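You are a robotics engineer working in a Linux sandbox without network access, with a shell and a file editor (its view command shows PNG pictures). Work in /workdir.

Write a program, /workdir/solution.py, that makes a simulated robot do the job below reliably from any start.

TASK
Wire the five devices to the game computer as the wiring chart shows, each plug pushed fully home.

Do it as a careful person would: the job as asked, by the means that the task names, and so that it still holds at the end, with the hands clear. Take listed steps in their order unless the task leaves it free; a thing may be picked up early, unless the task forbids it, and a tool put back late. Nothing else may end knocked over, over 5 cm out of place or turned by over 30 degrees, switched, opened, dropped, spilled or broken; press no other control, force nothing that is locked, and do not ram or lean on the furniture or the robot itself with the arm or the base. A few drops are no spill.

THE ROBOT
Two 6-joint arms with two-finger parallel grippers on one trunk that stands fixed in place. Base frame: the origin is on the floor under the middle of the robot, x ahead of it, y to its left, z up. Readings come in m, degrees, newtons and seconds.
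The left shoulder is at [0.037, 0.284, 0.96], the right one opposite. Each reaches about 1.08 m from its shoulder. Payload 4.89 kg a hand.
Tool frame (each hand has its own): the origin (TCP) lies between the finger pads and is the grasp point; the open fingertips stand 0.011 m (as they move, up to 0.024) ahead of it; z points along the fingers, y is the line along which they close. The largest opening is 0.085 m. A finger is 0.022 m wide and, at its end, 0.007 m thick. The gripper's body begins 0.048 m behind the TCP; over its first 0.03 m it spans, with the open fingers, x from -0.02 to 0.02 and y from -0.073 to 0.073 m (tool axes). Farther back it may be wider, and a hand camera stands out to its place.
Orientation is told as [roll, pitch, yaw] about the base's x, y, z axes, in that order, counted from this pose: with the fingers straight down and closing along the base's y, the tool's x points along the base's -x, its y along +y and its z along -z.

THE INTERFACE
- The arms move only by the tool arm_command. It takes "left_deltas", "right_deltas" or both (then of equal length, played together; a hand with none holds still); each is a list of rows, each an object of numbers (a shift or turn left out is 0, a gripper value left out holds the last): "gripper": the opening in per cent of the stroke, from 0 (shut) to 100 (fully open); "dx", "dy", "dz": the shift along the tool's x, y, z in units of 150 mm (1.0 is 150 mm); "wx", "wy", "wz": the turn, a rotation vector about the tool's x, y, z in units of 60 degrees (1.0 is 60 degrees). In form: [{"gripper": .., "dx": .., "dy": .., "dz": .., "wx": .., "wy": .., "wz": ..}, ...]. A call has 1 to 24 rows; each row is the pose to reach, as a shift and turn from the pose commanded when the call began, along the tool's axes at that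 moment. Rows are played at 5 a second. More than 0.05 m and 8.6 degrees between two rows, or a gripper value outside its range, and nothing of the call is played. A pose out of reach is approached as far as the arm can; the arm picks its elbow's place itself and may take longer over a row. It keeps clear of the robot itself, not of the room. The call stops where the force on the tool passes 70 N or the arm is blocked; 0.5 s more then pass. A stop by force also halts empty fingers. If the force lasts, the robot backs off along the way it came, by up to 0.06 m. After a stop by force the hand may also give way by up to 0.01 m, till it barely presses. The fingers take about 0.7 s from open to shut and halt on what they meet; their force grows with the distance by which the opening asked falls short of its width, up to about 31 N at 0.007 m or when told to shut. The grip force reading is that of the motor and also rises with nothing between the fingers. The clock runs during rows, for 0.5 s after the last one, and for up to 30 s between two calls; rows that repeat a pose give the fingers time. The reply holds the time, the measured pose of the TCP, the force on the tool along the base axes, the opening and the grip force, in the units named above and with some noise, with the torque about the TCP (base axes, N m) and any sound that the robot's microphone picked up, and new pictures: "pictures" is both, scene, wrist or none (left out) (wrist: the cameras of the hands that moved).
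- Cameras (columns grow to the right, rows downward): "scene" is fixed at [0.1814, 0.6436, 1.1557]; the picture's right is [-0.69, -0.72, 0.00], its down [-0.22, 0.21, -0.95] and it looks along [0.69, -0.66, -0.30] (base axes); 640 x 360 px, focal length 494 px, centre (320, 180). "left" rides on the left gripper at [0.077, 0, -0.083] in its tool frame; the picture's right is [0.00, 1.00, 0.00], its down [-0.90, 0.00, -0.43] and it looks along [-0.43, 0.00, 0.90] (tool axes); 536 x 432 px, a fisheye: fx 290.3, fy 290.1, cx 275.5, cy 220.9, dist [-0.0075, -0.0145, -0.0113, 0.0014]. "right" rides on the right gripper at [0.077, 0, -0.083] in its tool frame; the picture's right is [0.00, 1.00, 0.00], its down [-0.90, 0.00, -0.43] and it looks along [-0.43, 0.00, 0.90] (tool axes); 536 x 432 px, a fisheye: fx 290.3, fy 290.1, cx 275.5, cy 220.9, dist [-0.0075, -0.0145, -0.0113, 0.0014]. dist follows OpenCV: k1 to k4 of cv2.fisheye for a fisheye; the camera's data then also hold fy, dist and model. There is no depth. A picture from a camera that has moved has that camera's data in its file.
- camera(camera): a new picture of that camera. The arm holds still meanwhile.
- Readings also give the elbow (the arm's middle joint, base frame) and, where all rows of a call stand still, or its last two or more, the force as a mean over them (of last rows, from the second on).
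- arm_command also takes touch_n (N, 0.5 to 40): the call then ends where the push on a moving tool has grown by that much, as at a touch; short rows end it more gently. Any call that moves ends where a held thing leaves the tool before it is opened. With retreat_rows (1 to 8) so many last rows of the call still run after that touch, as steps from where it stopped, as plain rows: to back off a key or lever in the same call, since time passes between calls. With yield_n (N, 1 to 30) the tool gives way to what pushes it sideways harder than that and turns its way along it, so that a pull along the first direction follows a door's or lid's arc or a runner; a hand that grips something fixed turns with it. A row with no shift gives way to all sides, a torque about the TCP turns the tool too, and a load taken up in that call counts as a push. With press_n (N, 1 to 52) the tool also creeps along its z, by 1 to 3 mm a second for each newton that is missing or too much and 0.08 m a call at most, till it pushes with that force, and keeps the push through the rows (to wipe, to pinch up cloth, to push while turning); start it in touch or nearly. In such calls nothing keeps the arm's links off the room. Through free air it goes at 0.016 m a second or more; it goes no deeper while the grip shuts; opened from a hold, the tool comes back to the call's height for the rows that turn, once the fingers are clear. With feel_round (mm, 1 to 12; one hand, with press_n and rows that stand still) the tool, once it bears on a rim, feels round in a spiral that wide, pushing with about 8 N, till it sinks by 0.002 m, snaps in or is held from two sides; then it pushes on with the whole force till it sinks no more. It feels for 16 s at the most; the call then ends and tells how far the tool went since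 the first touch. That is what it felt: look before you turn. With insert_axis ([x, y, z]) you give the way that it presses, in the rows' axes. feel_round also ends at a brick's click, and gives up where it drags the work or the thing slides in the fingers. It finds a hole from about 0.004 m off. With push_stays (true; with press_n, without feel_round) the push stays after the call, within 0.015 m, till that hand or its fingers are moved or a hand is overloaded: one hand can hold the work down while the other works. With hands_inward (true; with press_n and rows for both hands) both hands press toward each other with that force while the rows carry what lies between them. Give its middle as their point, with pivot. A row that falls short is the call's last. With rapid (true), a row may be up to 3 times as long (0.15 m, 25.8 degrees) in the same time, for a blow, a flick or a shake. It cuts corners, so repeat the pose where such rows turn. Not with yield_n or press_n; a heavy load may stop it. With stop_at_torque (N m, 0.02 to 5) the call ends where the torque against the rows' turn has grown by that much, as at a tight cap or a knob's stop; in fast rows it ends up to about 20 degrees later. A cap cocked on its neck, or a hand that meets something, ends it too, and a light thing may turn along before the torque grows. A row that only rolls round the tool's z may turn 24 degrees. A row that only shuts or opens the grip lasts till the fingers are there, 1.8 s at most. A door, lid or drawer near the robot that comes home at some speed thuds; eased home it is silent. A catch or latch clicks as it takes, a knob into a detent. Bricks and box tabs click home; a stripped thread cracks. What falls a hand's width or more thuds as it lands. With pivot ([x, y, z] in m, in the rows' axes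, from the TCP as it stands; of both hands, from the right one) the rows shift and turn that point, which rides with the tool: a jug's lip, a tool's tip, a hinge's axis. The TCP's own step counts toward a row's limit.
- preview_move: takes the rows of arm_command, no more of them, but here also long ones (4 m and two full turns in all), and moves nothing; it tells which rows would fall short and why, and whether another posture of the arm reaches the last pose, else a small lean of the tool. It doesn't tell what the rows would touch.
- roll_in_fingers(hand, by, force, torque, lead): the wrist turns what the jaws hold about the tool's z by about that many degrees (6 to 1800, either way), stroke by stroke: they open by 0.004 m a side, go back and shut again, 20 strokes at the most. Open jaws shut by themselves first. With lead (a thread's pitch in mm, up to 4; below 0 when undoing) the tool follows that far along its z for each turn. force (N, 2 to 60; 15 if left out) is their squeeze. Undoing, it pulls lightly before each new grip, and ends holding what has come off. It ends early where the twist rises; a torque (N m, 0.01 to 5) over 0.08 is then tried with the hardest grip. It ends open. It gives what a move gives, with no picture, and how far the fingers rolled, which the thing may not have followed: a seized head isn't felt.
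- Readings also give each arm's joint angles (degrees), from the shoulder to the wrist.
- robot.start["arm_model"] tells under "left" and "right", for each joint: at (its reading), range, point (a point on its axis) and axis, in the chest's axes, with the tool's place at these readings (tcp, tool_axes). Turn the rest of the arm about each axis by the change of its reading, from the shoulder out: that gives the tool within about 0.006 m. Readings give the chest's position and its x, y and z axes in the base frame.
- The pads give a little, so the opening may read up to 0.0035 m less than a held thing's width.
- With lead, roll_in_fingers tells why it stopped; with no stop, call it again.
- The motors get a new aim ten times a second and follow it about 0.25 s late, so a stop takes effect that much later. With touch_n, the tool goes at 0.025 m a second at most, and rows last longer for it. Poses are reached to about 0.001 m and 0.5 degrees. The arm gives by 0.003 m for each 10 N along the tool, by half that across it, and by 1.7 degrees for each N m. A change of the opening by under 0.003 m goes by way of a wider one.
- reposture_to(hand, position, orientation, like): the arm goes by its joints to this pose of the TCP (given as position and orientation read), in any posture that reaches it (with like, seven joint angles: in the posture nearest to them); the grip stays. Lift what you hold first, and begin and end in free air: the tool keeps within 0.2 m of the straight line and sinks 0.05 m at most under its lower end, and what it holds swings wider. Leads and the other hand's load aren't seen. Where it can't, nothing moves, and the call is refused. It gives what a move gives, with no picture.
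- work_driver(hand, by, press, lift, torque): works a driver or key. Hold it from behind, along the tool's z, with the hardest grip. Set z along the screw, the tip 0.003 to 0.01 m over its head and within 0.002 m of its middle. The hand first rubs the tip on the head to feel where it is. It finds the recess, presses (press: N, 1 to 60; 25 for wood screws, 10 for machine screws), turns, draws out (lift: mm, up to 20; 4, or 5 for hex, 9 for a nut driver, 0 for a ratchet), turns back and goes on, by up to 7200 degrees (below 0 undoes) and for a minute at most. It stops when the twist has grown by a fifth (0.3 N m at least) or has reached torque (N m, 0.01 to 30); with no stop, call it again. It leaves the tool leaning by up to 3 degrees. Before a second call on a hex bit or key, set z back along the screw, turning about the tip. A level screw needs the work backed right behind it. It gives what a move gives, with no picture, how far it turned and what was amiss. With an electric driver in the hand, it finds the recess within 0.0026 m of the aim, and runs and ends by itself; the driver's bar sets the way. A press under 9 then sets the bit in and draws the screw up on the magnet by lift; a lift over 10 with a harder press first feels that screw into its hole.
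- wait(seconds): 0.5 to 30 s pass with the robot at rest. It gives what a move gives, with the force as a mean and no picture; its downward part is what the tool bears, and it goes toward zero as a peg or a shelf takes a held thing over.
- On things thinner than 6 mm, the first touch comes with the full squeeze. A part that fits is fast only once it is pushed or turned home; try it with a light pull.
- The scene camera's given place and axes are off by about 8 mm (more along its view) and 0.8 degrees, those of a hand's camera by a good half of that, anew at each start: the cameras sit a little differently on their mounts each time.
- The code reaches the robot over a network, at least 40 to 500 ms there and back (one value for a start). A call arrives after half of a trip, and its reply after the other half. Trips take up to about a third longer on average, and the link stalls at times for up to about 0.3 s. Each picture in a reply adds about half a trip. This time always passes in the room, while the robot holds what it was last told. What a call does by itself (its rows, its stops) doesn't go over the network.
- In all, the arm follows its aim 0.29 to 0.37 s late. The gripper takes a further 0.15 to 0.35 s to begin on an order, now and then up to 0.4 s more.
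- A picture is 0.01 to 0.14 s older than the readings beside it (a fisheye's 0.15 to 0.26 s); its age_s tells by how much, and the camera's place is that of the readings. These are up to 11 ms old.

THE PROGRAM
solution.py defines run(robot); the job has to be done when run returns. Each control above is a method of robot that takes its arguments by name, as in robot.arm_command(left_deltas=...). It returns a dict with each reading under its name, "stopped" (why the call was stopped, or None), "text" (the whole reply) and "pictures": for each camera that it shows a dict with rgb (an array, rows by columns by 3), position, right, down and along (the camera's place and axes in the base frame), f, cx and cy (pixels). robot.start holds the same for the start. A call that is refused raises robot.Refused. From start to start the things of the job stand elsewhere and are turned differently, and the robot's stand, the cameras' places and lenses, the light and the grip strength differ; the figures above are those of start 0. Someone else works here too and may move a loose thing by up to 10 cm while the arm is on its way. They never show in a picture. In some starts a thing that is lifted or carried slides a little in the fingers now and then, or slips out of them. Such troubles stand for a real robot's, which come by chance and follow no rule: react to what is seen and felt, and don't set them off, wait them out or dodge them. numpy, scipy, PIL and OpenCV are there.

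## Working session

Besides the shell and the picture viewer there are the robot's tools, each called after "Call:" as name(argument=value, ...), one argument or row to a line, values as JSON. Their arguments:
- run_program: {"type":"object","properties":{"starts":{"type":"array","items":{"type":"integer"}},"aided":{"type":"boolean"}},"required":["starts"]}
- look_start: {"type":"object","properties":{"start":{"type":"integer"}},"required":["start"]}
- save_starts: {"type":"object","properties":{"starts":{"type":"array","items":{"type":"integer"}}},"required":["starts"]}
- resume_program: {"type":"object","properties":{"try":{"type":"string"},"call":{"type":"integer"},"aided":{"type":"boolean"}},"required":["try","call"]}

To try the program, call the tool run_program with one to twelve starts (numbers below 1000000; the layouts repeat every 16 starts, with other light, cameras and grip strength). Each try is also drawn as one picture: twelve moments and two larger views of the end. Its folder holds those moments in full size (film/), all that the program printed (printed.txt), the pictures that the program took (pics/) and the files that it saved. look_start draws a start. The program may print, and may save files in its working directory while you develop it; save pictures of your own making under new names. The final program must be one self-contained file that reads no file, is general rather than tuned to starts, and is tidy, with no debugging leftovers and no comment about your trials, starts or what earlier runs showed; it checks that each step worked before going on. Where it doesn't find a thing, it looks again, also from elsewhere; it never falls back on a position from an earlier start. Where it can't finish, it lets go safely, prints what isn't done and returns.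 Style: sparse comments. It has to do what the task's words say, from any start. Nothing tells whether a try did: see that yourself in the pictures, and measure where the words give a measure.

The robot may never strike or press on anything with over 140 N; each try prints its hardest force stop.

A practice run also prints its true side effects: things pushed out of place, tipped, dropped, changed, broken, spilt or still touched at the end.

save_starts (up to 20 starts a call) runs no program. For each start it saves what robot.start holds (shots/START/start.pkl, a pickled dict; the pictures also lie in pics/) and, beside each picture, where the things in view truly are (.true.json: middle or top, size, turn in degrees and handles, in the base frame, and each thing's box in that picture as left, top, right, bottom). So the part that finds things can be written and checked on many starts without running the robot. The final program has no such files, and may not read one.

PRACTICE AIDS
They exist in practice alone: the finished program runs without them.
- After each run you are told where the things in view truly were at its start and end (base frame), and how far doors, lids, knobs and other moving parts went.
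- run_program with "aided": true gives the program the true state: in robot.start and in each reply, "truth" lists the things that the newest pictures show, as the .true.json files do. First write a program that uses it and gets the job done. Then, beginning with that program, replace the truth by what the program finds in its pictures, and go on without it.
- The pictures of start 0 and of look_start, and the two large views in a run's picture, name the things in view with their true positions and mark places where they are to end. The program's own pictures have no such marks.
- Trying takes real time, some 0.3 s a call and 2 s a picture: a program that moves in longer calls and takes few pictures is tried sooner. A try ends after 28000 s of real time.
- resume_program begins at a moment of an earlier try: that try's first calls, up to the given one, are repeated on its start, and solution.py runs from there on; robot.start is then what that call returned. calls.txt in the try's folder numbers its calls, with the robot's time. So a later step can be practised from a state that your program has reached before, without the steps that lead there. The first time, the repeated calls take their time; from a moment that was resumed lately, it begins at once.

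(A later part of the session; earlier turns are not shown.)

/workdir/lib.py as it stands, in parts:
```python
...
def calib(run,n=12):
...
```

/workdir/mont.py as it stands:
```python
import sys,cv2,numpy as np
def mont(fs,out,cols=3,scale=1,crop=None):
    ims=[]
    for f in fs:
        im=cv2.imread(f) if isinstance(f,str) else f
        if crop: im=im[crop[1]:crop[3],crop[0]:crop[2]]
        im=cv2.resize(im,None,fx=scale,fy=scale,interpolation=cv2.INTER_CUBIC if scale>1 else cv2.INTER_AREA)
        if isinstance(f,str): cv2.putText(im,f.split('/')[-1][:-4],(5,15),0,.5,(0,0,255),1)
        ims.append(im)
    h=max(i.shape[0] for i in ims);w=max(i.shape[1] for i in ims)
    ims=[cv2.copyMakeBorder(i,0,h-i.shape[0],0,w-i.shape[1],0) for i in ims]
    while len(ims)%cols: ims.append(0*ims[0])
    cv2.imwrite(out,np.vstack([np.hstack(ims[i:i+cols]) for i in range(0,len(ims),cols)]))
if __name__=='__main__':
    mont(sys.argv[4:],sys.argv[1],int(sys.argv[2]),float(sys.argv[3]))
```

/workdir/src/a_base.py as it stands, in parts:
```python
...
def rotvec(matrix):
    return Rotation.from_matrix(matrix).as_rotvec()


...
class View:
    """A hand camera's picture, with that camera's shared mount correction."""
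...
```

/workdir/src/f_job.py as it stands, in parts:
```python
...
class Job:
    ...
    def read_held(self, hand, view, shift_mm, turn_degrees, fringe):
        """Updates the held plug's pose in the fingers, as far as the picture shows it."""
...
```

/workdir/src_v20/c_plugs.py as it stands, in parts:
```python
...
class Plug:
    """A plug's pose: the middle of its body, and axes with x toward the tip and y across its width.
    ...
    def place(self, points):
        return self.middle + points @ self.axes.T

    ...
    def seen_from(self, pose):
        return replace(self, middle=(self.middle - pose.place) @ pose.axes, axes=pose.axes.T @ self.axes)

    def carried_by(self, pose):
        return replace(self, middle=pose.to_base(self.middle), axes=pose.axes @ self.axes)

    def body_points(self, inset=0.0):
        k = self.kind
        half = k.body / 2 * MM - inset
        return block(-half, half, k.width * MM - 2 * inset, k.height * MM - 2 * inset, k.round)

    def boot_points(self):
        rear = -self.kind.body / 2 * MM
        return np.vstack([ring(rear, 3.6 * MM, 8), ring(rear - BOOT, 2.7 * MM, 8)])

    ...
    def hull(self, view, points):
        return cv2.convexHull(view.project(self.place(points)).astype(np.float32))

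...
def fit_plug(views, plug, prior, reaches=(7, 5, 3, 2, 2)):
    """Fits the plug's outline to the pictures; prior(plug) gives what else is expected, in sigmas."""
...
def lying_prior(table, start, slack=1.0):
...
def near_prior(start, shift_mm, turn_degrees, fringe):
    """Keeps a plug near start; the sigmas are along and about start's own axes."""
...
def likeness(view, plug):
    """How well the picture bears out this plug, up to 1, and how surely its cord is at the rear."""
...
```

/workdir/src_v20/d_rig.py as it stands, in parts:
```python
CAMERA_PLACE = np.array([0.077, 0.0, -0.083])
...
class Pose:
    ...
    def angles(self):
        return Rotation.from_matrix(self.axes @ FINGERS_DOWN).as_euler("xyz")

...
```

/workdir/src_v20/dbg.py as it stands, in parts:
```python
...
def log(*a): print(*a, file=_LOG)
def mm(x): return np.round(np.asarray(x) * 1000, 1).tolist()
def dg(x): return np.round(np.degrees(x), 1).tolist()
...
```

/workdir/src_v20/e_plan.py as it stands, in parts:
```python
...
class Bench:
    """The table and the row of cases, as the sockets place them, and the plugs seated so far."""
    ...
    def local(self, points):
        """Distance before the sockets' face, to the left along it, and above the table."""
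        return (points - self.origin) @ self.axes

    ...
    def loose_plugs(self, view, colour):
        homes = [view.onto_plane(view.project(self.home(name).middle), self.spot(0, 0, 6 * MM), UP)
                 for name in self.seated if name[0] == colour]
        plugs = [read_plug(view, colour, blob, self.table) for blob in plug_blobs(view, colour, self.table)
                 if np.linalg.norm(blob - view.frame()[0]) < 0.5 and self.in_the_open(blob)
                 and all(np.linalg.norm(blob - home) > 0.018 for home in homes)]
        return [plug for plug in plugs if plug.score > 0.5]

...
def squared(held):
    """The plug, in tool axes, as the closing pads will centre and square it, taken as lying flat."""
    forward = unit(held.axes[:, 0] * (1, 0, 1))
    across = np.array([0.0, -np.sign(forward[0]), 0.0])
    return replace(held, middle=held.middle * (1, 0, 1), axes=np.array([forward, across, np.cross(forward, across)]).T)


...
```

View /workdir/v/b.png

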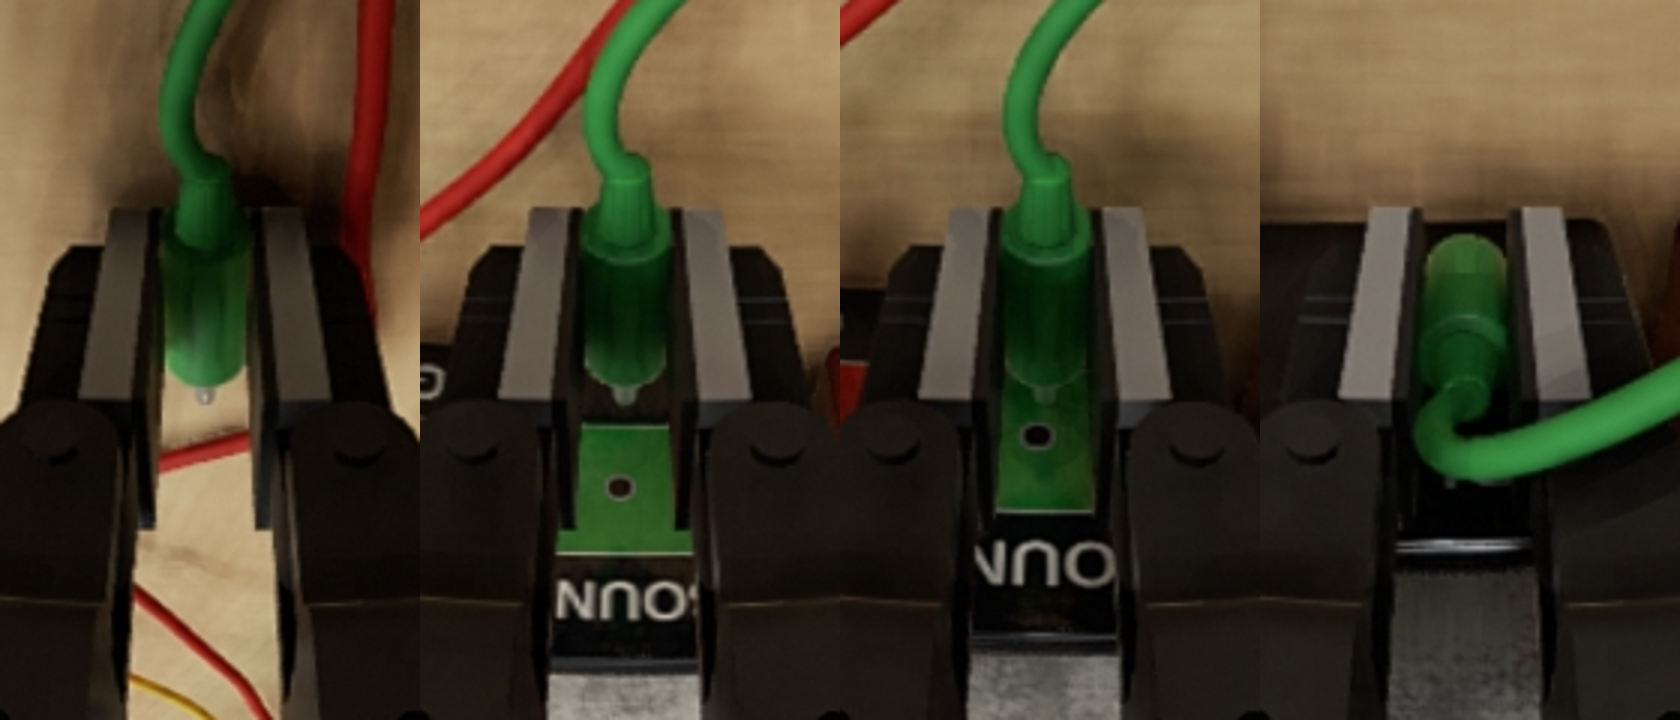

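```bash
cd /workdir && cat src/b_sockets.py src/dbg.py; cat lib.py | head -60; grep -n -E "^held|^corded|^tip|^clicked|first touch" runs/021_start208/out.txt | head -30
```

```text
PLATE = np.array([33.0, 28.0]) * MM
PATCH_STEP = 0.25 * MM


def face_patch(view, centre, yaw, half):
    """The picture laid onto the upright face through centre; rows run up, columns to the left."""
    n = np.round(np.asarray(half) / PATCH_STEP).astype(int)
    ups, lefts = np.mgrid[-n[1]:n[1] + 1, -n[0]:n[0] + 1] * PATCH_STEP
    pixels = view.project(centre + lefts[..., None] * heading(yaw + np.pi / 2) + ups[..., None] * UP)
    return view.sample(pixels, mode=cv2.INTER_CUBIC), view.shows(pixels).all()


def tint(rgb, colour):
    """How much of a colour the pixels hold: greys give 0."""
    grey = unit(GREY)
    own = np.array(KINDS[colour].rgb, float)
    way = own - grey * (own @ grey)
    return (rgb @ (way / (way @ own))).astype(np.float32)


def find_hole(view, colour, centre, yaw, reach):
    """The pixel of the socket's hole within reach of centre, or None."""
    kind = KINDS[colour]
    half = np.array(kind.hole) * MM / 2
    n = np.round((half + 5 * MM) / PATCH_STEP).astype(int)
    ups, lefts = np.mgrid[-n[1]:n[1] + 1, -n[0]:n[0] + 1] * PATCH_STEP
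    outside = np.hypot(ups, lefts) - half[0] if kind.round else np.maximum(abs(lefts) - half[0], abs(ups) - half[1])
    pixel_size = np.linalg.norm(centre - view.frame()[0]) / view.focal[0]
    template = np.clip(outside / PATCH_STEP + 0.5, 0, 1).astype(np.float32)
    template = cv2.GaussianBlur(template, (0, 0), pixel_size / PATCH_STEP)
    patch, whole = face_patch(view, centre, yaw, n * PATCH_STEP + reach)
    if not whole:
        return None
    patch = tint(patch, colour)
    match = cv2.matchTemplate(patch, template, cv2.TM_CCOEFF_NORMED)
    i, j = np.unravel_index(np.argmax(match), match.shape)
    if match[i, j] < 0.88 or not (0 < i < match.shape[0] - 1 and 0 < j < match.shape[1] - 1):
        return None
    if np.median(patch[i:i + template.shape[0], j:j + template.shape[1]][template > 0.8]) < 0.3:
        return None
    up = (i + peak_offset(*match[i - 1:i + 2, j]) - match.shape[0] // 2) * PATCH_STEP
    left = (j + peak_offset(*match[i, j - 1:j + 2]) - match.shape[1] // 2) * PATCH_STEP
    return view.project(centre + left * heading(yaw + np.pi / 2) + up * UP)


def peak_offset(before, peak, after):
    return 0.5 * (before - after) / min(before - 2 * peak + after, -1e-9)


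def plate_candidates(view):
    """(colour, pixel, rough height) of each socket plate in a picture, going by its apparent size."""
    found = []
    origin = view.frame()[0]
    for colour in COLOURS:
        count, parts, stats, middles = cv2.connectedComponentsWithStats(view.mask(colour), connectivity=4)
        for k in range(1, count):
            ray = view.rays(middles[k])
            if stats[k, cv2.CC_STAT_AREA] < 40 or ray[0] < 0.3 or ray[2] > -0.3:
                continue
            flat = view.onto_plane(np.argwhere(parts == k)[:, ::-1], origin + ray, heading(0.0))
            (_, _), sides, _ = cv2.minAreaRect(flat[:, 1:].astype(np.float32))
            scale = PLATE / np.maximum(sorted(sides, reverse=True), 1e-6)
            if scale.max() < 0.6 and scale.max() < 1.5 * scale.min():
                pixel = find_hole(view, colour, origin + ray * scale.mean(), 0.0, 3 * MM)
                if pixel is not None:
                    found.append((colour, pixel, origin[2] + ray[2] * scale.mean()))
    return found


def common_height(plates):
    """The height at which the sightings (view, colour, pixel, rough height) of each plate meet."""
    colours = np.array([plate[1] for plate in plates])
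    alike = colours[:, None] == colours

    def agreement(height):
        places = np.array([view.onto_plane(pixel, UP * height, UP) for view, _, pixel, _ in plates])
        return np.sum(alike * np.exp(-(np.linalg.norm(places[:, None] - places, axis=-1) / 0.012) ** 2))

    return max(np.median([plate[3] for plate in plates]) + np.arange(-0.06, 0.06, 0.003), key=agreement)


class Sockets:
    """The ten sockets, adjusted together with the hand cameras' mounts from all sightings."""

    def __init__(self, mounts):
        self.mounts = mounts
        self.places = {}
        self.sightings = []
        self.yaw = 0.0

    def identify(self, views):
        """Tells the computer's tight group of five plates from the devices' plates."""
        groups = {colour: [] for colour in COLOURS}
        plates = [(view, *plate) for view in views for plate in plate_candidates(view)]
        if not plates:
            return False
        height = common_height(plates)
        placed = [(view, colour, pixel, view.onto_plane(pixel, UP * height, UP)) for view, colour, pixel, _ in plates]
        face = np.median([place[0] for *_, place in placed])
        for view, colour, pixel, place in placed:
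            if abs(place[0] - face) < 0.04:
                group = next((g for g in groups[colour] if np.linalg.norm(g[0][0] - place) < 0.04), None)
                if group is None:
                    groups[colour].append(group := [])
                group.append((place, view, pixel))
        if any(len(g) < 2 for g in groups.values()):
            return False
        pairs = [sorted(groups[colour], key=len)[-2:] for colour in COLOURS]
        middles = [[np.median([s[0] for s in group], axis=0) for group in pair] for pair in pairs]
        choice = min(itertools.product((0, 1), repeat=len(COLOURS)),
                     key=lambda c: np.var([m[k] for m, k in zip(middles, c)], axis=0).sum())
        for colour, pair, middle, k in zip(COLOURS, pairs, middles, choice):
            for end, index in (("computer", k), ("device", 1 - k)):
                self.places[colour, end] = middle[index]
                self.sightings += [(view, (colour, end), pixel) for _, view, pixel in pair[index]]
        self.adjust()
        return True

    def note(self, view, reach=4 * MM):
        """Adds the holes that a picture shows."""
        known = {name for seen, name, _ in self.sightings if seen is view}
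        for name in self.places:
            offset = self.places[name] - view.frame()[0]
            if name not in known and np.linalg.norm(offset) < 0.4 and unit(offset) @ heading(self.yaw) > 0.45:
                pixel = find_hole(view, name[0], self.places[name], self.yaw, reach)
                if pixel is not None:
                    self.sightings.append((view, name, pixel))

    def adjust(self):
        names = list(self.places)
        by_view = {}
        for view, name, pixel in self.sightings:
            by_view.setdefault(view, []).append((names.index(name), *pixel))
        by_view = {view: np.array(rows) for view, rows in by_view.items()}
        scale = np.tile([4 * MM] * 3 + [np.radians(0.5)] * 3, 2)

        def misfit(x):
            mounts = dict(zip(HANDS, x[:12].reshape(2, 6)))
            places = x[12:].reshape(-1, 3)
            errors = [(view.project(places[rows[:, 0].astype(int)], mounts[view.hand]) - rows[:, 1:]).ravel() / 0.4
                      for view, rows in by_view.items()]
            off_line = places[:, 0] - np.polyval(np.polyfit(places[:, 1], places[:, 0], 1), places[:, 1])
            in_row = np.r_[off_line, places[:, 2] - places[:, 2].mean()] / (0.5 * MM)
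            return np.concatenate(errors + [x[:12] / scale, in_row])

        start = np.concatenate([self.mounts[h] for h in HANDS] + [self.places[n] for n in names])
        x = least_squares(misfit, start, loss="soft_l1", x_scale=MM, max_nfev=25).x
        for hand, mount in zip(HANDS, x[:12].reshape(2, 6)):
            self.mounts[hand][:] = mount
        places = x[12:].reshape(-1, 3)
        self.places = dict(zip(names, places))
        self.yaw = -np.arctan(np.polyfit(places[:, 1], places[:, 0], 1)[0])
import sys, time, pickle
_LOG = open('out.txt', 'w', buffering=1)
def log(*a): print(*a, file=_LOG)
def mm(x): return np.round(np.asarray(x) * 1000, 1).tolist()
def dg(x): return np.round(np.degrees(x), 1).tolist()
_N = [0]
def draw(v, pl, name, scale=4, r=60):
    c = np.clip(v.project(pl.middle), 0, 535); x0, y0 = int(c[0]) - r, int(c[1]) - r
    im = cv2.getRectSubPix(np.clip(v.rgb, 0, 255).astype(np.uint8)[:, :, ::-1].copy(), (2 * r + 1, 2 * r + 1), (x0 + r, min(y0 + r, 431)))
    im = cv2.resize(im, None, fx=scale, fy=scale, interpolation=cv2.INTER_CUBIC)
    f = lambda u: np.round((np.asarray(u).reshape(-1, 2) - (x0, y0) + .5) * scale - .5).astype(np.int32)
    rim, n = silhouette(v, pl)
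    for u in f(outline_pixels(v, pl, rim, n)): cv2.circle(im, tuple(u.tolist()), 1, (255, 255, 255), -1)
    for u in f(edge_marks(v, pl, 2)[2]): cv2.circle(im, tuple(u.tolist()), 1, (0, 0, 0), -1)
    for P in (pl.boot_points(), pl.tip_points()): cv2.polylines(im, [f(pl.hull(v, P))], True, (255, 255, 0), 1)
    cv2.putText(im, '%.2f' % pl.score, (3, 30), 0, .5, (255, 255, 255), 1)
    _N[0] += 1
    cv2.imwrite('d%03d_%s.png' % (_N[0], name), im)


import os,sys,time
from common import *
for f in 'a_base b_sockets c_plugs d_rig e_plan f_job'.split():
    exec(compile(open(f'/workdir/src/{f}.py').read(),f'src/{f}.py','exec'))
def log(*a): print(*a)
def mm(x): return np.round(np.asarray(x) * 1000, 1).tolist()
def dg(x): return np.round(np.degrees(x), 1).tolist()
def draw(*a,**k): pass
def calib(run,n=12):
    mounts={h:np.zeros(6) for h in HANDS}
    P=pics(run); V=[View(h,p,mounts[h]) for h,p in P]
    for v,(h,p) in zip(V,P): v.name=p['name']
    S=Sockets(mounts); assert S.identify(V[:4])
    for k in range(4,min(n,len(V)),2):
        for v in V[k:k+2]: S.note(v,10*MM)
        S.adjust()
    return V,S
50:held [-3.2, -0.3, 20.3] moved [-1.9, -0.3, 0.0] [0.0, -0.2, 0.0] fringe 1.80 score 0.36
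51:corded 0.58
53:held [-4.1, -0.6, 21.0] moved [1.0, -0.3, -0.5] [0.1, 2.3, 0.6] fringe 1.76 score 0.51
55:tip [4.2, 0.1, -0.7]
56:   call 78.1 left 10 err [13.4, -0.1, 2.2] [-0.3, 3.3, -0.1] F [-2.2, -0.9, 2.1] w 17.2 {'press_n': 20, 'insert_axis': [-0.9700799377016885, 0.012198870461825191, 0.24247907544393146], 'feel_round': 3} stopped in row 10 (left hand): it sank and bears again, or is held from two sides; the commanded pose is now the measured one ['the left tool went since the first touch: [0.0079, 0.0, 0.0017]', 'heard: snap']
57:tip [-8.2, -0.3, 0.2]
58:clicked True 8.2
78:held [-4.9, 0.3, 21.5] moved [-0.3, 0.3, 0.1] [0.0, -0.2, -0.2] fringe 1.03 score 0.42
79:corded 0.69
81:held [-5.7, 0.2, 21.8] moved [0.9, -0.1, -0.1] [-0.0, -0.2, -0.9] fringe 1.01 score 0.62
83:tip [4.4, -0.2, -0.3]
84:   call 112.1 right 10 err [16.6, 0.5, 0.9] [-0.6, 4.2, -0.4] F [-0.7, 0.1, 0.2] w 12.7 {'press_n': 20, 'insert_axis': [-0.9762171805821348, -0.018234998194148488, 0.2160266214546889], 'feel_round': 3} stopped in row 10 (right hand): it sank and bears again, or is held from two sides; the commanded pose is now the measured one ['the right tool went since the first touch: [0.0083, 0.0005, 0.0009]', 'heard: snap']
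85:tip [-11.0, -0.1, -1.7]
86:clicked True 11.0
105:held [-4.8, -0.6, 20.9] moved [0.2, -0.6, -0.1] [0.0, 0.6, 0.2] fringe 0.07 score 0.71
106:corded 0.63
108:held [-6.0, 0.1, 21.8] moved [1.3, 0.7, -0.6] [-0.3, -1.4, -0.6] fringe -0.03 score 0.75
110:tip [4.8, 0.1, -0.5]
111:   call 152.1 right 10 err [18.9, 1.0, 0.7] [-1.9, 1.4, 0.0] F [-2.0, -0.5, 0.6] w 16.1 {'press_n': 20, 'insert_axis': [-0.9764470158660888, -0.005860605806443012, 0.21567771907591995], 'feel_round': 3} stopped in row 10 (right hand): it sank and bears again, or is held from two sides; the commanded pose is now the measured one ['the right tool went since the first touch: [0.0068, 0.0006, 0.0006]', 'heard: snap']
112:tip [-14.2, 0.4, -0.4]
113:clicked True 14.2
131:held [-5.5, -0.3, 20.9] moved [0.2, -0.3, -0.2] [0.0, 1.7, 0.5] fringe -0.03 score 0.63
132:corded 0.72
134:held [-5.5, 0.2, 21.5] moved [0.1, 0.5, -0.6] [-0.2, -1.2, -0.3] fringe -0.07 score 0.70
136:tip [3.7, -0.4, 0.1]
137:   call 186.5 right 10 err [13.8, 0.2, 1.5] [-0.2, 3.1, 0.0] F [-2.8, 0.4, 0.7] w 21.3 {'press_n': 20, 'insert_axis': [-0.9665254623646377, 0.004964533765745256, 0.25652267737046636], 'feel_round': 3} stopped in row 10 (right hand): it sank and bears again, or is held from two sides; the commanded pose is now the measured one ['the right tool went since the first touch: [0.0075, 0.0003, 0.0015]', 'heard: snap']
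138:tip [-8.7, 0.0, -0.2]
139:clicked True 8.7
176:held [-4.9, -0.3, 22.8] moved [0.8, -0.3, 0.1] [0.0, -0.4, 0.0] fringe -0.16 score 0.92
177:corded 0.69
```

```bash
cd /workdir && cat common.py; cat > ins_stats.py <<'E'
import re,glob,sys,ast,numpy as np
rows=[]
for f in sorted(sum([glob.glob(f'runs/{r}_start*/out.txt') for r in sys.argv[1:]],[])):
    col=None;helds=[]
    for l in open(f):
        if l.startswith('STEP'): col=l.split()[1];helds=[];n=0;press=[]
        elif l.startswith('held'):
            v=[ast.literal_eval(x) for x in re.findall(r'\[[^\]]*\]',l)]; helds.append((v,float(l.split()[-1])))
        elif 'feel_round' in l and 'call' in l:
            m=re.search(r'first touch: (\[[^\]]*\])',l); went=ast.literal_eval(m.group(1)) if m else None
            t=float(l.split()[1]); dur=t-last
        elif l.startswith('clicked'):
            n+=1
            rows.append((f.split('/')[1],col,n,helds[0][0][2][1],helds[0][1],helds[-1][0][2][1],helds[-1][0][1],helds[-1][1],l.split()[1],float(l.split()[2]),went,round(dur,1)))
        if l.startswith('   call'): last=float(l.split()[1])
print(len(rows))
for c in 'green red yellow purple blue'.split():
    R=[r for r in rows if r[1]==c and r[2]==1]
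    p=np.array([r[5] for r in R if r[7]>.35])
    print(c,len(R),'fail first',sum(r[8]=='False' for r in R),'slow',sum(r[-1]>6.5 for r in R),'pitch upd pct',np.percentile(p,[0,5,25,50,75,95,100]).round(1),'lowscore',sum(r[7]<=.35 for r in R))
for r in rows:
    if r[8]=='False' or r[-1]>6.5 or abs(r[5])>4: print(*r)
E
python3 ins_stats.py 018 019 020 021; ls runs | cut -c1-3 | uniq -c
```

```text
import pickle,cv2,numpy as np,json,glob
def truth(s):
    T={}
    for c in ['scene','left','right']:
        for t in json.load(open(f'shots/{s%16}/pics/000_{c}.true.json'))['things']:
            if 'plug' in t['name']: T[(t['name'].split()[0],tuple(t['centre']))]=t
    return T
def pics(run,first=False):
    out=[]
    for f in sorted(glob.glob(f'runs/{run}/pics/*.png')):
        if 'scene' in f or (not first and '/000_' in f): continue
        p={k:(np.array(v) if isinstance(v,list) else v) for k,v in json.load(open(f[:-3]+'json')).items()}
        p['rgb']=cv2.imread(f)[:,:,::-1].copy(); p['name']=f.split('/')[-1][:-4]
        out.append((p['name'].split('_')[1],p))
    return out
81
green 16 fail first 0 slow 3 pitch upd pct [-4.5 -4.5 -4.3 -3.  -2.  -0.4 -0.3] lowscore 0
red 16 fail first 0 slow 1 pitch upd pct [-1.9 -1.5 -0.8 -0.5  0.5  1.7  2.3] lowscore 1
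yellow 16 fail first 0 slow 0 pitch upd pct [-3.  -2.8 -2.2 -1.2 -0.8  0.2  1.3] lowscore 0
purple 16 fail first 1 slow 1 pitch upd pct [-16.   -6.4  -1.3  -1.    0.2   0.8   0.9] lowscore 0
blue 16 fail first 0 slow 1 pitch upd pct [-1.4 -1.4 -0.2  0.   0.3  1.1  1.6] lowscore 0
021_start208 blue 1 0.6 0.71 -1.4 [1.3, 0.7, -0.6] 0.75 True 14.2 [0.0068, 0.0006, 0.0006] 10.6
021_start208 green 1 -0.4 0.92 -4.3 [-1.1, 0.1, 0.4] 0.87 True 15.7 [0.0079, 0.0001, 0.0016] 3.9
021_start212 green 1 -0.3 0.92 -4.2 [-1.4, 0.0, 0.2] 0.75 True 20.0 [0.0093, -0.0003, 0.0014] 8.2
021_start213 green 1 -0.4 0.92 -4.5 [-1.3, 0.1, 0.6] 0.64 True 19.6 [0.0069, -0.0008, 0.0008] 14.2
021_start214 green 1 -0.1 0.82 -4.3 [-0.9, 0.3, -0.2] 0.82 True 16.0 [0.0127, 0.0004, 0.0003] 6.1
021_start214 green 1 -0.6 0.93 -2.6 [-0.3, -0.3, -0.0] 0.82 True 15.0 [0.0145, 0.0001, 0.0024] 6.6
021_start217 red 1 0.0 0.44 -0.8 [0.7, 0.7, -0.7] 0.76 True 9.6 [0.0079, -0.0004, 0.0018] 12.9
021_start217 purple 1 0.0 0.76 -16.0 [-0.9, 0.1, 2.7] 0.72 False 2.0 [-0.0003, 0.0, -0.004] 18.0
021_start217 purple 2 0.0 0.76 15.7 [-0.4, 0.0, -2.4] 0.92 True 9.7 [0.0074, 0.0003, 0.0021] 16.3
021_start222 green 1 -0.1 0.93 -4.4 [-0.6, -0.3, 0.0] 0.81 True 17.7 [0.0166, 0.0004, 0.0008] 6.0
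021_start223 green 1 0.1 0.82 -4.5 [-0.5, 0.4, -0.2] 0.91 True 17.3 [0.0056, -0.0004, 0.0009] 5.1
      1 002
      1 003
      6 004
      1 005
      1 006
      2 007
      6 008
      3 009
      1 010
      1 011
      3 012
      8 013
     10 014
      8 015
      1 016
      8 017
      1 018
      1 019
     12 020
      8 021
     12 022
      1 023
      1 024
      1 025
```

```bash
cd /workdir && cat > t304.py <<'E'
from lib import *
import types
V,S=calib('022_start304')
B=Bench(S); print(mm(S.places['green','computer']),[mm(m) for m in S.mounts.values()])
by={v.name:v for v in V}
def tool(v):
    R=np.array([[0,1,0],[-0.9016,0,-0.4325],[-0.4325,0,0.9016]]).T
    ax=v.told_axes@R.T
    return Pose(v.told_origin-ax@CAMERA_PLACE,ax)
h=by['105_left']; pl=B.loose_plugs(h,'green'); print([(mm(p.middle),p.score) for p in pl])
p=max(pl,key=lambda p:p.score); p=fit_plug([h],p,lying_prior(B.table,p,2.0),(3,2,2)); print(mm(p.middle),dg(p.yaw),dg(p.axes[2,0]),p.score)
import os; os.makedirs('v/d',exist_ok=True); os.chdir('v/d'); os.system('rm -f d0*')
exec(open('/workdir/src/dbg.py').read().replace("def log(*a): print(*a, file=_LOG)","def log(*a): print(*a)"))
J=Job(types.SimpleNamespace(width=lambda h:0.012),S)
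v=by['110_left']; J.rig.pose=lambda h:tool(v); print(dg(tool(v).angles()))
J.held=squared(p.seen_from(tool(v))); J.read_held('left',v,(3.0,0.7,0.7),(1.0,2.0,1.0),1.5)
print('tip',mm(J.held.tip))
v=by['111_left']; print(dg(tool(v).angles())); J.read_held('left',v,(3.0,0.5,1.5),(1.0,5.0,1.5),0.2)
print('tip',mm(J.held.tip))
E
python3 t304.py && python3 mont.py v/b.png 2 1.5 v/d/d0*.png
```

```text
[889.9, 22.4, 776.1] [[0.2, 0.7, 11.5, -3.9, 7.0, -7.4], [0.2, -1.5, 8.4, 2.8, 3.3, 0.9]]
[([770.5, 154.3, 745.5], np.float64(0.9724999430178326))]
[770.6, 154.1, 745.2] -77.3 0.1 1.0
[0.1, -12.7, -77.6]
held [-6.8, 0.1, 21.8] moved [1.9, 0.1, 0.2] [-0.0, -0.6, -0.0] fringe -0.02 score 0.90
tip [-34.2, 0.1, 27.6]
[-0.1, -12.3, 0.1]
held [-5.7, 0.2, 21.4] moved [-1.2, 0.1, 0.1] [0.0, -4.9, 0.3] fringe -0.02 score 0.82
tip [-33.5, 0.3, 24.9][ WARN:0@0.006] global loadsave.cpp:275 findDecoder imread_('v/d/d0*.png'): can't open/read file: check file path/integrity
Traceback (most recent call last):
  File "/workdir/mont.py", line 15, in <module>
    mont(sys.argv[4:],sys.argv[1],int(sys.argv[2]),float(sys.argv[3]))
    ~~~~^^^^^^^^^^^^^^^^^^^^^^^^^^^^^^^^^^^^^^^^^^^^^^^^^^^^^^^^^^^^^^
  File "/workdir/mont.py", line 7, in mont
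    im=cv2.resize(im,None,fx=scale,fy=scale,interpolation=cv2.INTER_CUBIC if scale>1 else cv2.INTER_AREA)
cv2.error: OpenCV(4.12.0) /io/opencv/modules/imgproc/src/resize.cpp:4208: error: (-215:Assertion failed) !ssize.empty() in function 'resize'
```

View /workdir/v/b.png

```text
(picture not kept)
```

```bash
cd /workdir && sed -i 's/^J=Job/import lib; lib.draw=lambda v,p,n: draw(v,p,n,7,55)\nJ=Job/' t304.py && python3 t304.py && python3 mont.py v/b.png 2 1 v/d/d0*.png
```

```text
[889.9, 22.4, 776.1] [[0.2, 0.7, 11.5, -3.9, 7.0, -7.4], [0.2, -1.5, 8.4, 2.8, 3.3, 0.9]]
[([770.5, 154.3, 745.5], np.float64(0.9724999430178326))]
[770.6, 154.1, 745.2] -77.3 0.1 1.0
[0.1, -12.7, -77.6]
held [-6.8, 0.1, 21.8] moved [1.9, 0.1, 0.2] [-0.0, -0.6, -0.0] fringe -0.02 score 0.90
tip [-34.2, 0.1, 27.6]
[-0.1, -12.3, 0.1]
held [-5.7, 0.2, 21.4] moved [-1.2, 0.1, 0.1] [0.0, -4.9, 0.3] fringe -0.02 score 0.82
tip [-33.5, 0.3, 24.9]
```

View /workdir/v/b.png

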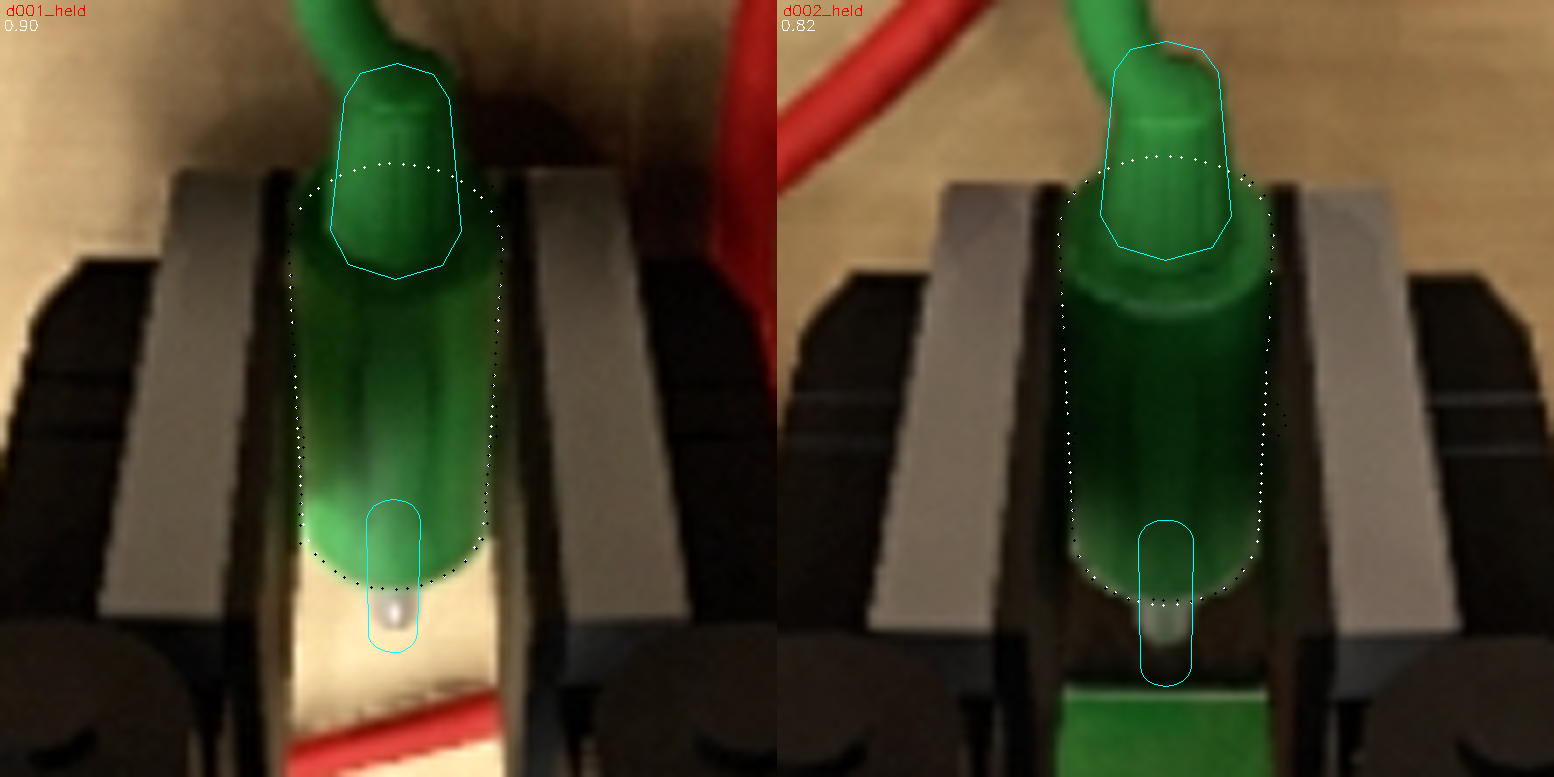

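```bash
cd /workdir && nproc && cat > pairs.py <<'E'
# collects (held-at-grasp, grasp view, stand-off view) for recorded insertions
from lib import *
import lib, pickle, types
from multiprocessing import Pool
def tool(v):
    R=np.array([[0,1,0],[-0.9016,0,-0.4325],[-0.4325,0,0.9016]]).T
    u,_,vt=np.linalg.svd(v.told_axes@R.T); ax=u@vt
    return Pose(v.told_origin-ax@CAMERA_PLACE,ax)
def one(run):
    lib.log=lambda *a:None
    try: V,S=calib(run)
    except Exception as e: print(run,e); return []
    B=Bench(S); out=[]
    J=Job(types.SimpleNamespace(width=lambda h:0.03),S)
    for k in range(14,len(V)-1):
        h,g,s=V[k-1:k+2]
        if not(h.hand==g.hand==s.hand): continue
        tg,ts=tool(g),tool(s)
        if tg.place[2]>B.table+0.04 or not .04<ts.place[2]-B.table<.075: continue
        name=min(B.sockets,key=lambda n:np.linalg.norm(B.sockets[n]-ts.place))
        if abs(B.local(ts.place)[1]-B.left[name])>.006 or not .04<B.local(ts.place)[0]<.08: continue
        pl=B.loose_plugs(h,name[0])
        if not pl: continue
        p=min(pl,key=lambda p:np.linalg.norm(p.middle-tg.place)); p=fit_plug([h],p,lying_prior(B.table,p,2.0),(3,2,2))
        J.rig.pose=lambda _:tg; J.held=squared(p.seen_from(tg)); J.read_held(g.hand,g,(3.0,0.7,0.7),(1.0,2.0,1.0),1.5)
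        if J.held.axes[0,0]>-.5: continue
        H=J.held
        out.append(dict(run=run,name=name,g=g.name,s=s.name,mount=s.mount.copy(),held=(H.colour,H.middle,H.axes,H.score,H.fringe)))
    return out
if __name__=='__main__':
    runs=[r.split('/')[1] for k in sys.argv[2:] for r in sorted(glob.glob(f'runs/{k}_start*'))]
    with Pool(4) as P: R=sum(P.map(one,runs,1),[])
    pickle.dump(R,open(sys.argv[1],'wb')); print(len(R))
E
time OMP_NUM_THREADS=1 python3 pairs.py pairs.pkl 014 015 017 020 021 022
```

```text
2
014_start56 
565
real	3m43.876s
user	7m11.994s
sys	0m10.249s
```

```bash
cd /workdir && cat > pairs2.py <<'E'
from pairs import *
def load(run,name,mount):
    f=f'runs/{run}/pics/{name}'
    p={k:(np.array(v) if isinstance(v,list) else v) for k,v in json.load(open(f+'.json')).items()}
    p['rgb']=cv2.imread(f+'.png')[:,:,::-1].copy()
    return View(name.split('_')[1],p,mount)
def fits(r):
    v=load(r['run'],r['s'],r['mount']); pose=tool(v); H=Plug(*r['held']); e=H.carried_by(pose); o={}
    for key,sg in (('loose',5.0),('tight',0.7)):
        p=fit_plug([v],e,near_prior(e,(3.0,0.5,1.5),(1.0,sg,1.5),0.2),(12,7,5,3,2,2))
        q=p.seen_from(pose)
        o[key]=dict(score=float(p.score),pitch=float(np.degrees(rotvec(p.axes@e.axes.T)@e.axes)[1]),tip=(p.tip-e.tip)@e.axes*1000,mid=(p.middle-e.middle)@e.axes*1000,like=likeness(v,p)[0],held=(q.colour,q.middle,q.axes,q.score,q.fringe))
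    return {**r,**o}
if __name__=='__main__':
    R=pickle.load(open('pairs.pkl','rb'))
    with Pool(2) as P: R=P.map(fits,R,8)
    pickle.dump(R,open('pairs2.pkl','wb'))
E
time OMP_NUM_THREADS=1 python3 pairs2.py; cat > pairs3.py <<'E'
import pickle,numpy as np
R=pickle.load(open('pairs2.pkl','rb'))
np.set_printoptions(precision=1,suppress=True)
for c in 'green red yellow purple blue'.split():
    Q=[r for r in R if r['name'][0]==c]
    P=[2,10,50,90,98]
    print(c,len(Q),'pitch',np.percentile([r['loose']['pitch'] for r in Q],P),'tipz loose',np.percentile([r['loose']['tip'][2] for r in Q],P),'tipz tight',np.percentile([r['tight']['tip'][2] for r in Q],P),'dscore%',np.percentile([100*(r['loose']['score']-r['tight']['score']) for r in Q],P))
for i,r in enumerate(R):
    l,t=r['loose'],r['tight']
    if abs(l['pitch'])>5.2 or abs(t['tip'][2])>2.2 or abs(t['tip'][0])>3 or max(l['score'],t['score'])<.35: print(i,r['run'],r['name'],r['s'],'| loose %.2f %.2f pitch %.1f'%(l['score'],l['like'],l['pitch']),l['tip'],'| tight %.2f %.2f %.1f'%(t['score'],t['like'],t['pitch']),t['tip'])
E
python3 pairs3.py
```

```text
green 114 pitch [-5.4 -4.4 -2.8 -0.4  0.9] tipz loose [-0.6  0.3  1.3  2.2  2.5] tipz tight [-0.7 -0.3  0.2  0.5  0.8] dscore% [-3.8 -0.9  5.4 11.5 16.2]
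red 111 pitch [-3.3 -2.1 -0.3  0.6  1.5] tipz loose [-0.8 -0.6 -0.1  0.5  1.1] tipz tight [-1.  -0.6 -0.1  0.3  1.2] dscore% [-3.1 -1.8  0.   5.7 12.2]
yellow 111 pitch [-3.5 -2.7 -1.7 -0.6  0.7] tipz loose [-0.7 -0.1  0.5  1.1  1.3] tipz tight [-0.7 -0.4  0.1  0.5  0.9] dscore% [-5.7 -2.6  2.5  7.5 13.3]
purple 116 pitch [-12.3  -4.1  -0.8   0.5   1.2] tipz loose [-0.5 -0.3  0.3  1.6  6.8] tipz tight [-0.8 -0.4  0.2  0.9  1.6] dscore% [-3.7 -1.9  0.  12.3 18.1]
blue 113 pitch [-3.2 -1.7 -0.1  0.8  1.3] tipz loose [-0.6 -0.4  0.   0.4  1.3] tipz tight [-0.6 -0.4 -0.   0.3  0.6] dscore% [-2.9 -1.1  0.   2.9  8.7]
39 014_start54 ('blue', 'device') 181_right | loose 0.92 0.88 pitch -7.2 [-1.3 -0.   3.2] | tight 0.82 0.95 0.0 [ 0.7  0.1 -0.3]
90 014_start73 ('purple', 'device') 168_right | loose 0.69 0.73 pitch -15.0 [-0.5  0.1  8. ] | tight 0.58 0.50 -0.1 [ 0.2  0.4 -0.3]
96 015_start62 ('green', 'computer') 143_left | loose 0.00 0.36 pitch -0.2 [-1.3 -0.   0.1] | tight 0.00 0.34 -0.0 [-0.1  0.  -0.1]
112 015_start63 ('green', 'device') 412_left | loose 0.35 0.21 pitch -2.2 [-0.1  0.1  1.1] | tight 0.33 0.22 -0.1 [-0.3 -0.2  0.3]
167 017_start106 ('purple', 'computer') 051_right | loose 0.19 0.46 pitch -0.2 [-0.2  0.  -0. ] | tight 0.17 0.46 -0.0 [-0.2  0.  -0.2]
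200 017_start110 ('green', 'computer') 084_left | loose 0.17 0.17 pitch 0.3 [ 0.7 -0.2  0.3] | tight 0.15 0.17 0.0 [0.8 0.  0.5]
252 020_start200 ('purple', 'device') 143_right | loose 0.73 0.79 pitch -5.6 [ 0.2 -0.3  3.3] | tight 0.59 0.83 -0.1 [ 0.8 -0.3  2. ]
298 020_start205 ('blue', 'computer') 053_right | loose 0.80 0.87 pitch -5.6 [-0.9 -0.   2. ] | tight 0.75 0.93 0.0 [ 0.8  0.1 -0.9]
308 020_start206 ('red', 'computer') 067_left | loose 0.66 0.66 pitch -5.9 [5.4 0.2 5.9] | tight 0.45 0.45 -0.0 [ 0.6 -0.2  0.1]
341 020_start209 ('purple', 'device') 111_right | loose 0.69 0.77 pitch -5.5 [ 0.6 -0.1  2. ] | tight 0.60 0.79 -0.1 [ 0.7  0.1 -0.8]
418 021_start217 ('purple', 'device') 179_right | loose 0.73 0.69 pitch -16.1 [-1.7 -0.1  9.1] | tight 0.52 0.51 -0.0 [-0.2  0.   0.2]
427 021_start222 ('red', 'device') 183_left | loose 0.24 0.36 pitch -0.2 [0.  0.1 0.1] | tight 0.23 0.36 -0.0 [0.  0.1 0. ]
452 022_start301 ('green', 'computer') 069_left | loose 0.99 0.83 pitch -6.1 [-1.   0.   2.5] | tight 0.92 0.83 -0.1 [ 1.1  0.  -0.8]
463 022_start302 ('green', 'computer') 099_left | loose 0.99 0.78 pitch -5.8 [-0.7 -0.2  2.5] | tight 0.81 0.82 -0.1 [ 0.1 -0.   0.3]
477 022_start303 ('blue', 'device') 202_right | loose 0.47 0.69 pitch -1.7 [-4.9  0.1 -0.7] | tight 0.48 0.70 -0.0 [-5.   0.1 -1.6]
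478 022_start303 ('blue', 'device') 289_right | loose 0.91 0.82 pitch 5.5 [-0.5 -0.  -1.6] | tight 0.81 0.77 0.0 [-1.3  0.1  0.6]
490 022_start304 ('purple', 'device') 157_right | loose 0.62 0.74 pitch -18.4 [-1.6  0.3  9.9] | tight 0.53 0.51 -0.0 [ 0.3  0.1 -0.4]
511 022_start306 ('purple', 'device') 155_right | loose 0.69 0.76 pitch -5.9 [-1.   0.3  4. ] | tight 0.61 0.83 0.2 [-0.6  0.3  0.4]
537 022_start309 ('green', 'computer') 067_left | loose 0.79 0.73 pitch -5.5 [-1.1  0.1  2.5] | tight 0.67 0.74 -0.1 [0.1 0.3 0.2]
564 022_start311 ('green', 'device') 166_left | loose 0.32 0.05 pitch 0.1 [ 0.8 -0.1  0.3] | tight 0.33 0.03 -0.0 [0.1 0.  0.1]
real	1m4.319s
user	2m5.335s
sys	0m0.368s
```

```bash
cd /workdir && cat > pairs4.py <<'E'
from pairs2 import *
R=pickle.load(open(sys.argv[1],'rb'))
cols=[]
for i in map(int,sys.argv[2:]):
    r=R[i]; ims=[]
    for name,held in ((r['g'],r['held']),(r['s'],r['tight']['held']),(r['s'],r['loose']['held'])):
        v=load(r['run'],name,r['mount']); p=Plug(*held).carried_by(tool(v))
        x0,y0,s=225,225,2.4
        im=cv2.resize(np.clip(v.rgb*1.3,0,255).astype(np.uint8)[y0:y0+140,x0:x0+100,::-1],None,fx=s,fy=s,interpolation=cv2.INTER_CUBIC)
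        f=lambda u:np.round((np.asarray(u).reshape(-1,2)-(x0,y0)+.5)*s-.5).astype(np.int32)
        for P in (p.body_points(),p.boot_points()): cv2.polylines(im,[f(p.hull(v,P))],True,(255,255,255),1)
        cv2.putText(im,str(i),(2,14),0,.5,(0,0,255),1); ims.append(im)
    cols.append(np.vstack(ims))
cv2.imwrite('v/b.png',np.hstack(cols))
E
python3 pairs4.py pairs2.pkl 90 418 490 308 39 477 252
```

```text
(no output)
```

View /workdir/v/b.png

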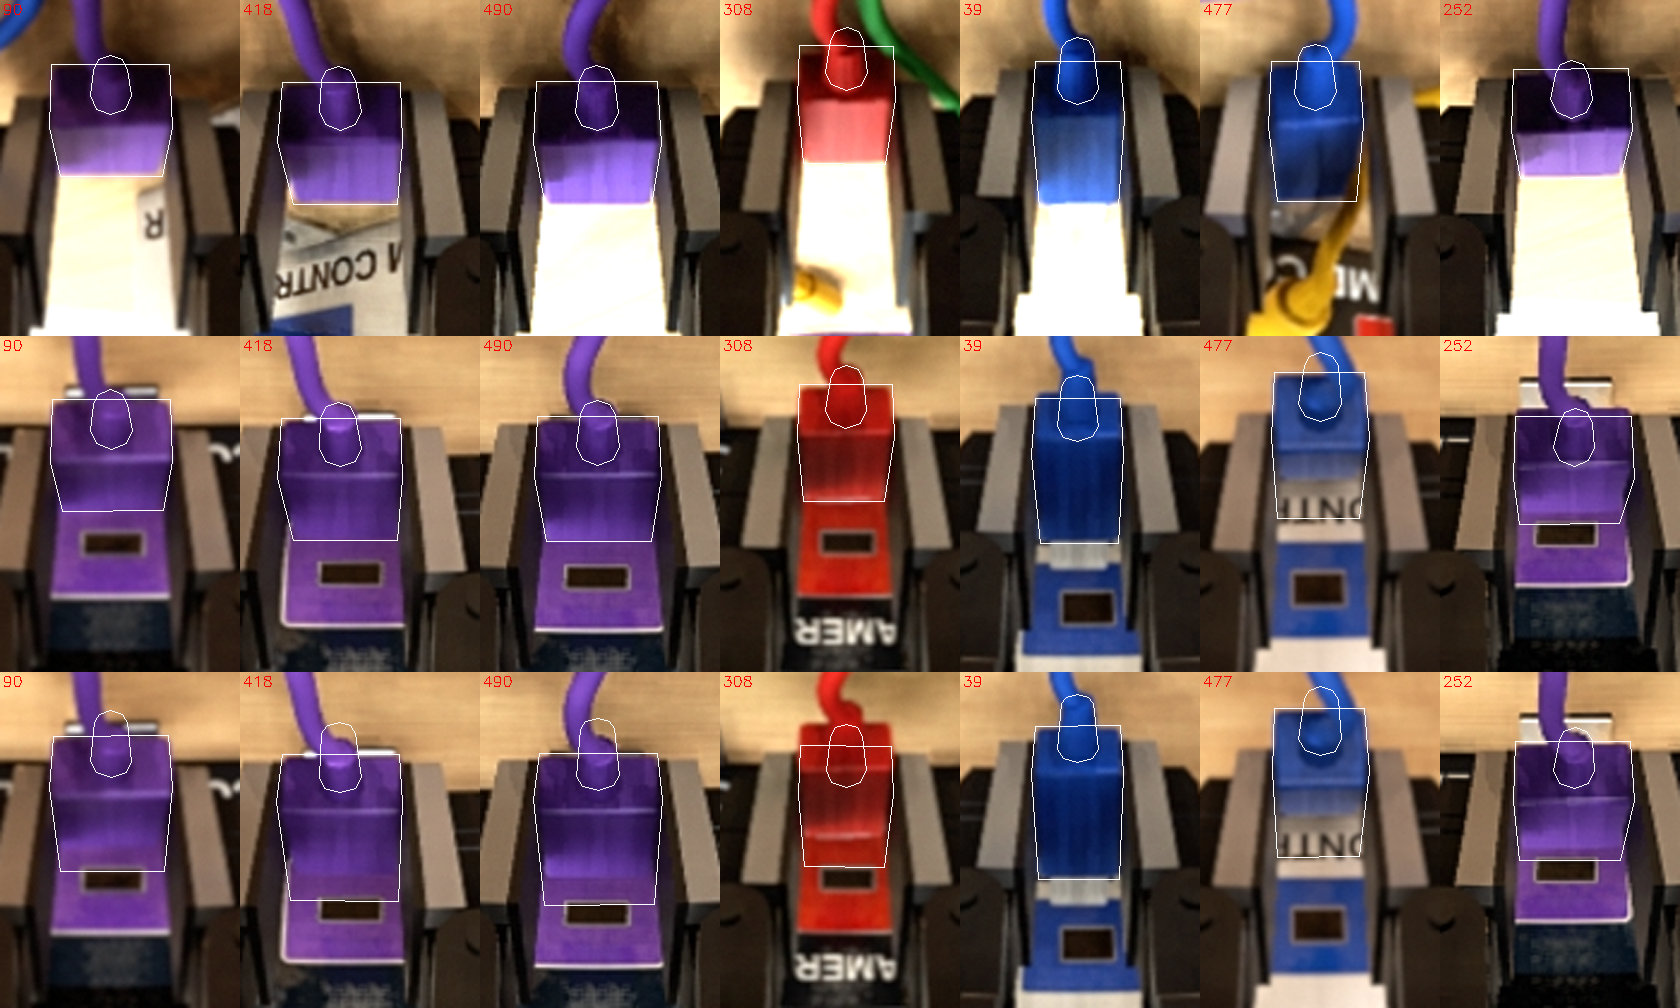

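```bash
cd /workdir && python3 pairs4.py pairs2.pkl 96 112 167 200 427 564 478
```

```text
(no output)
```

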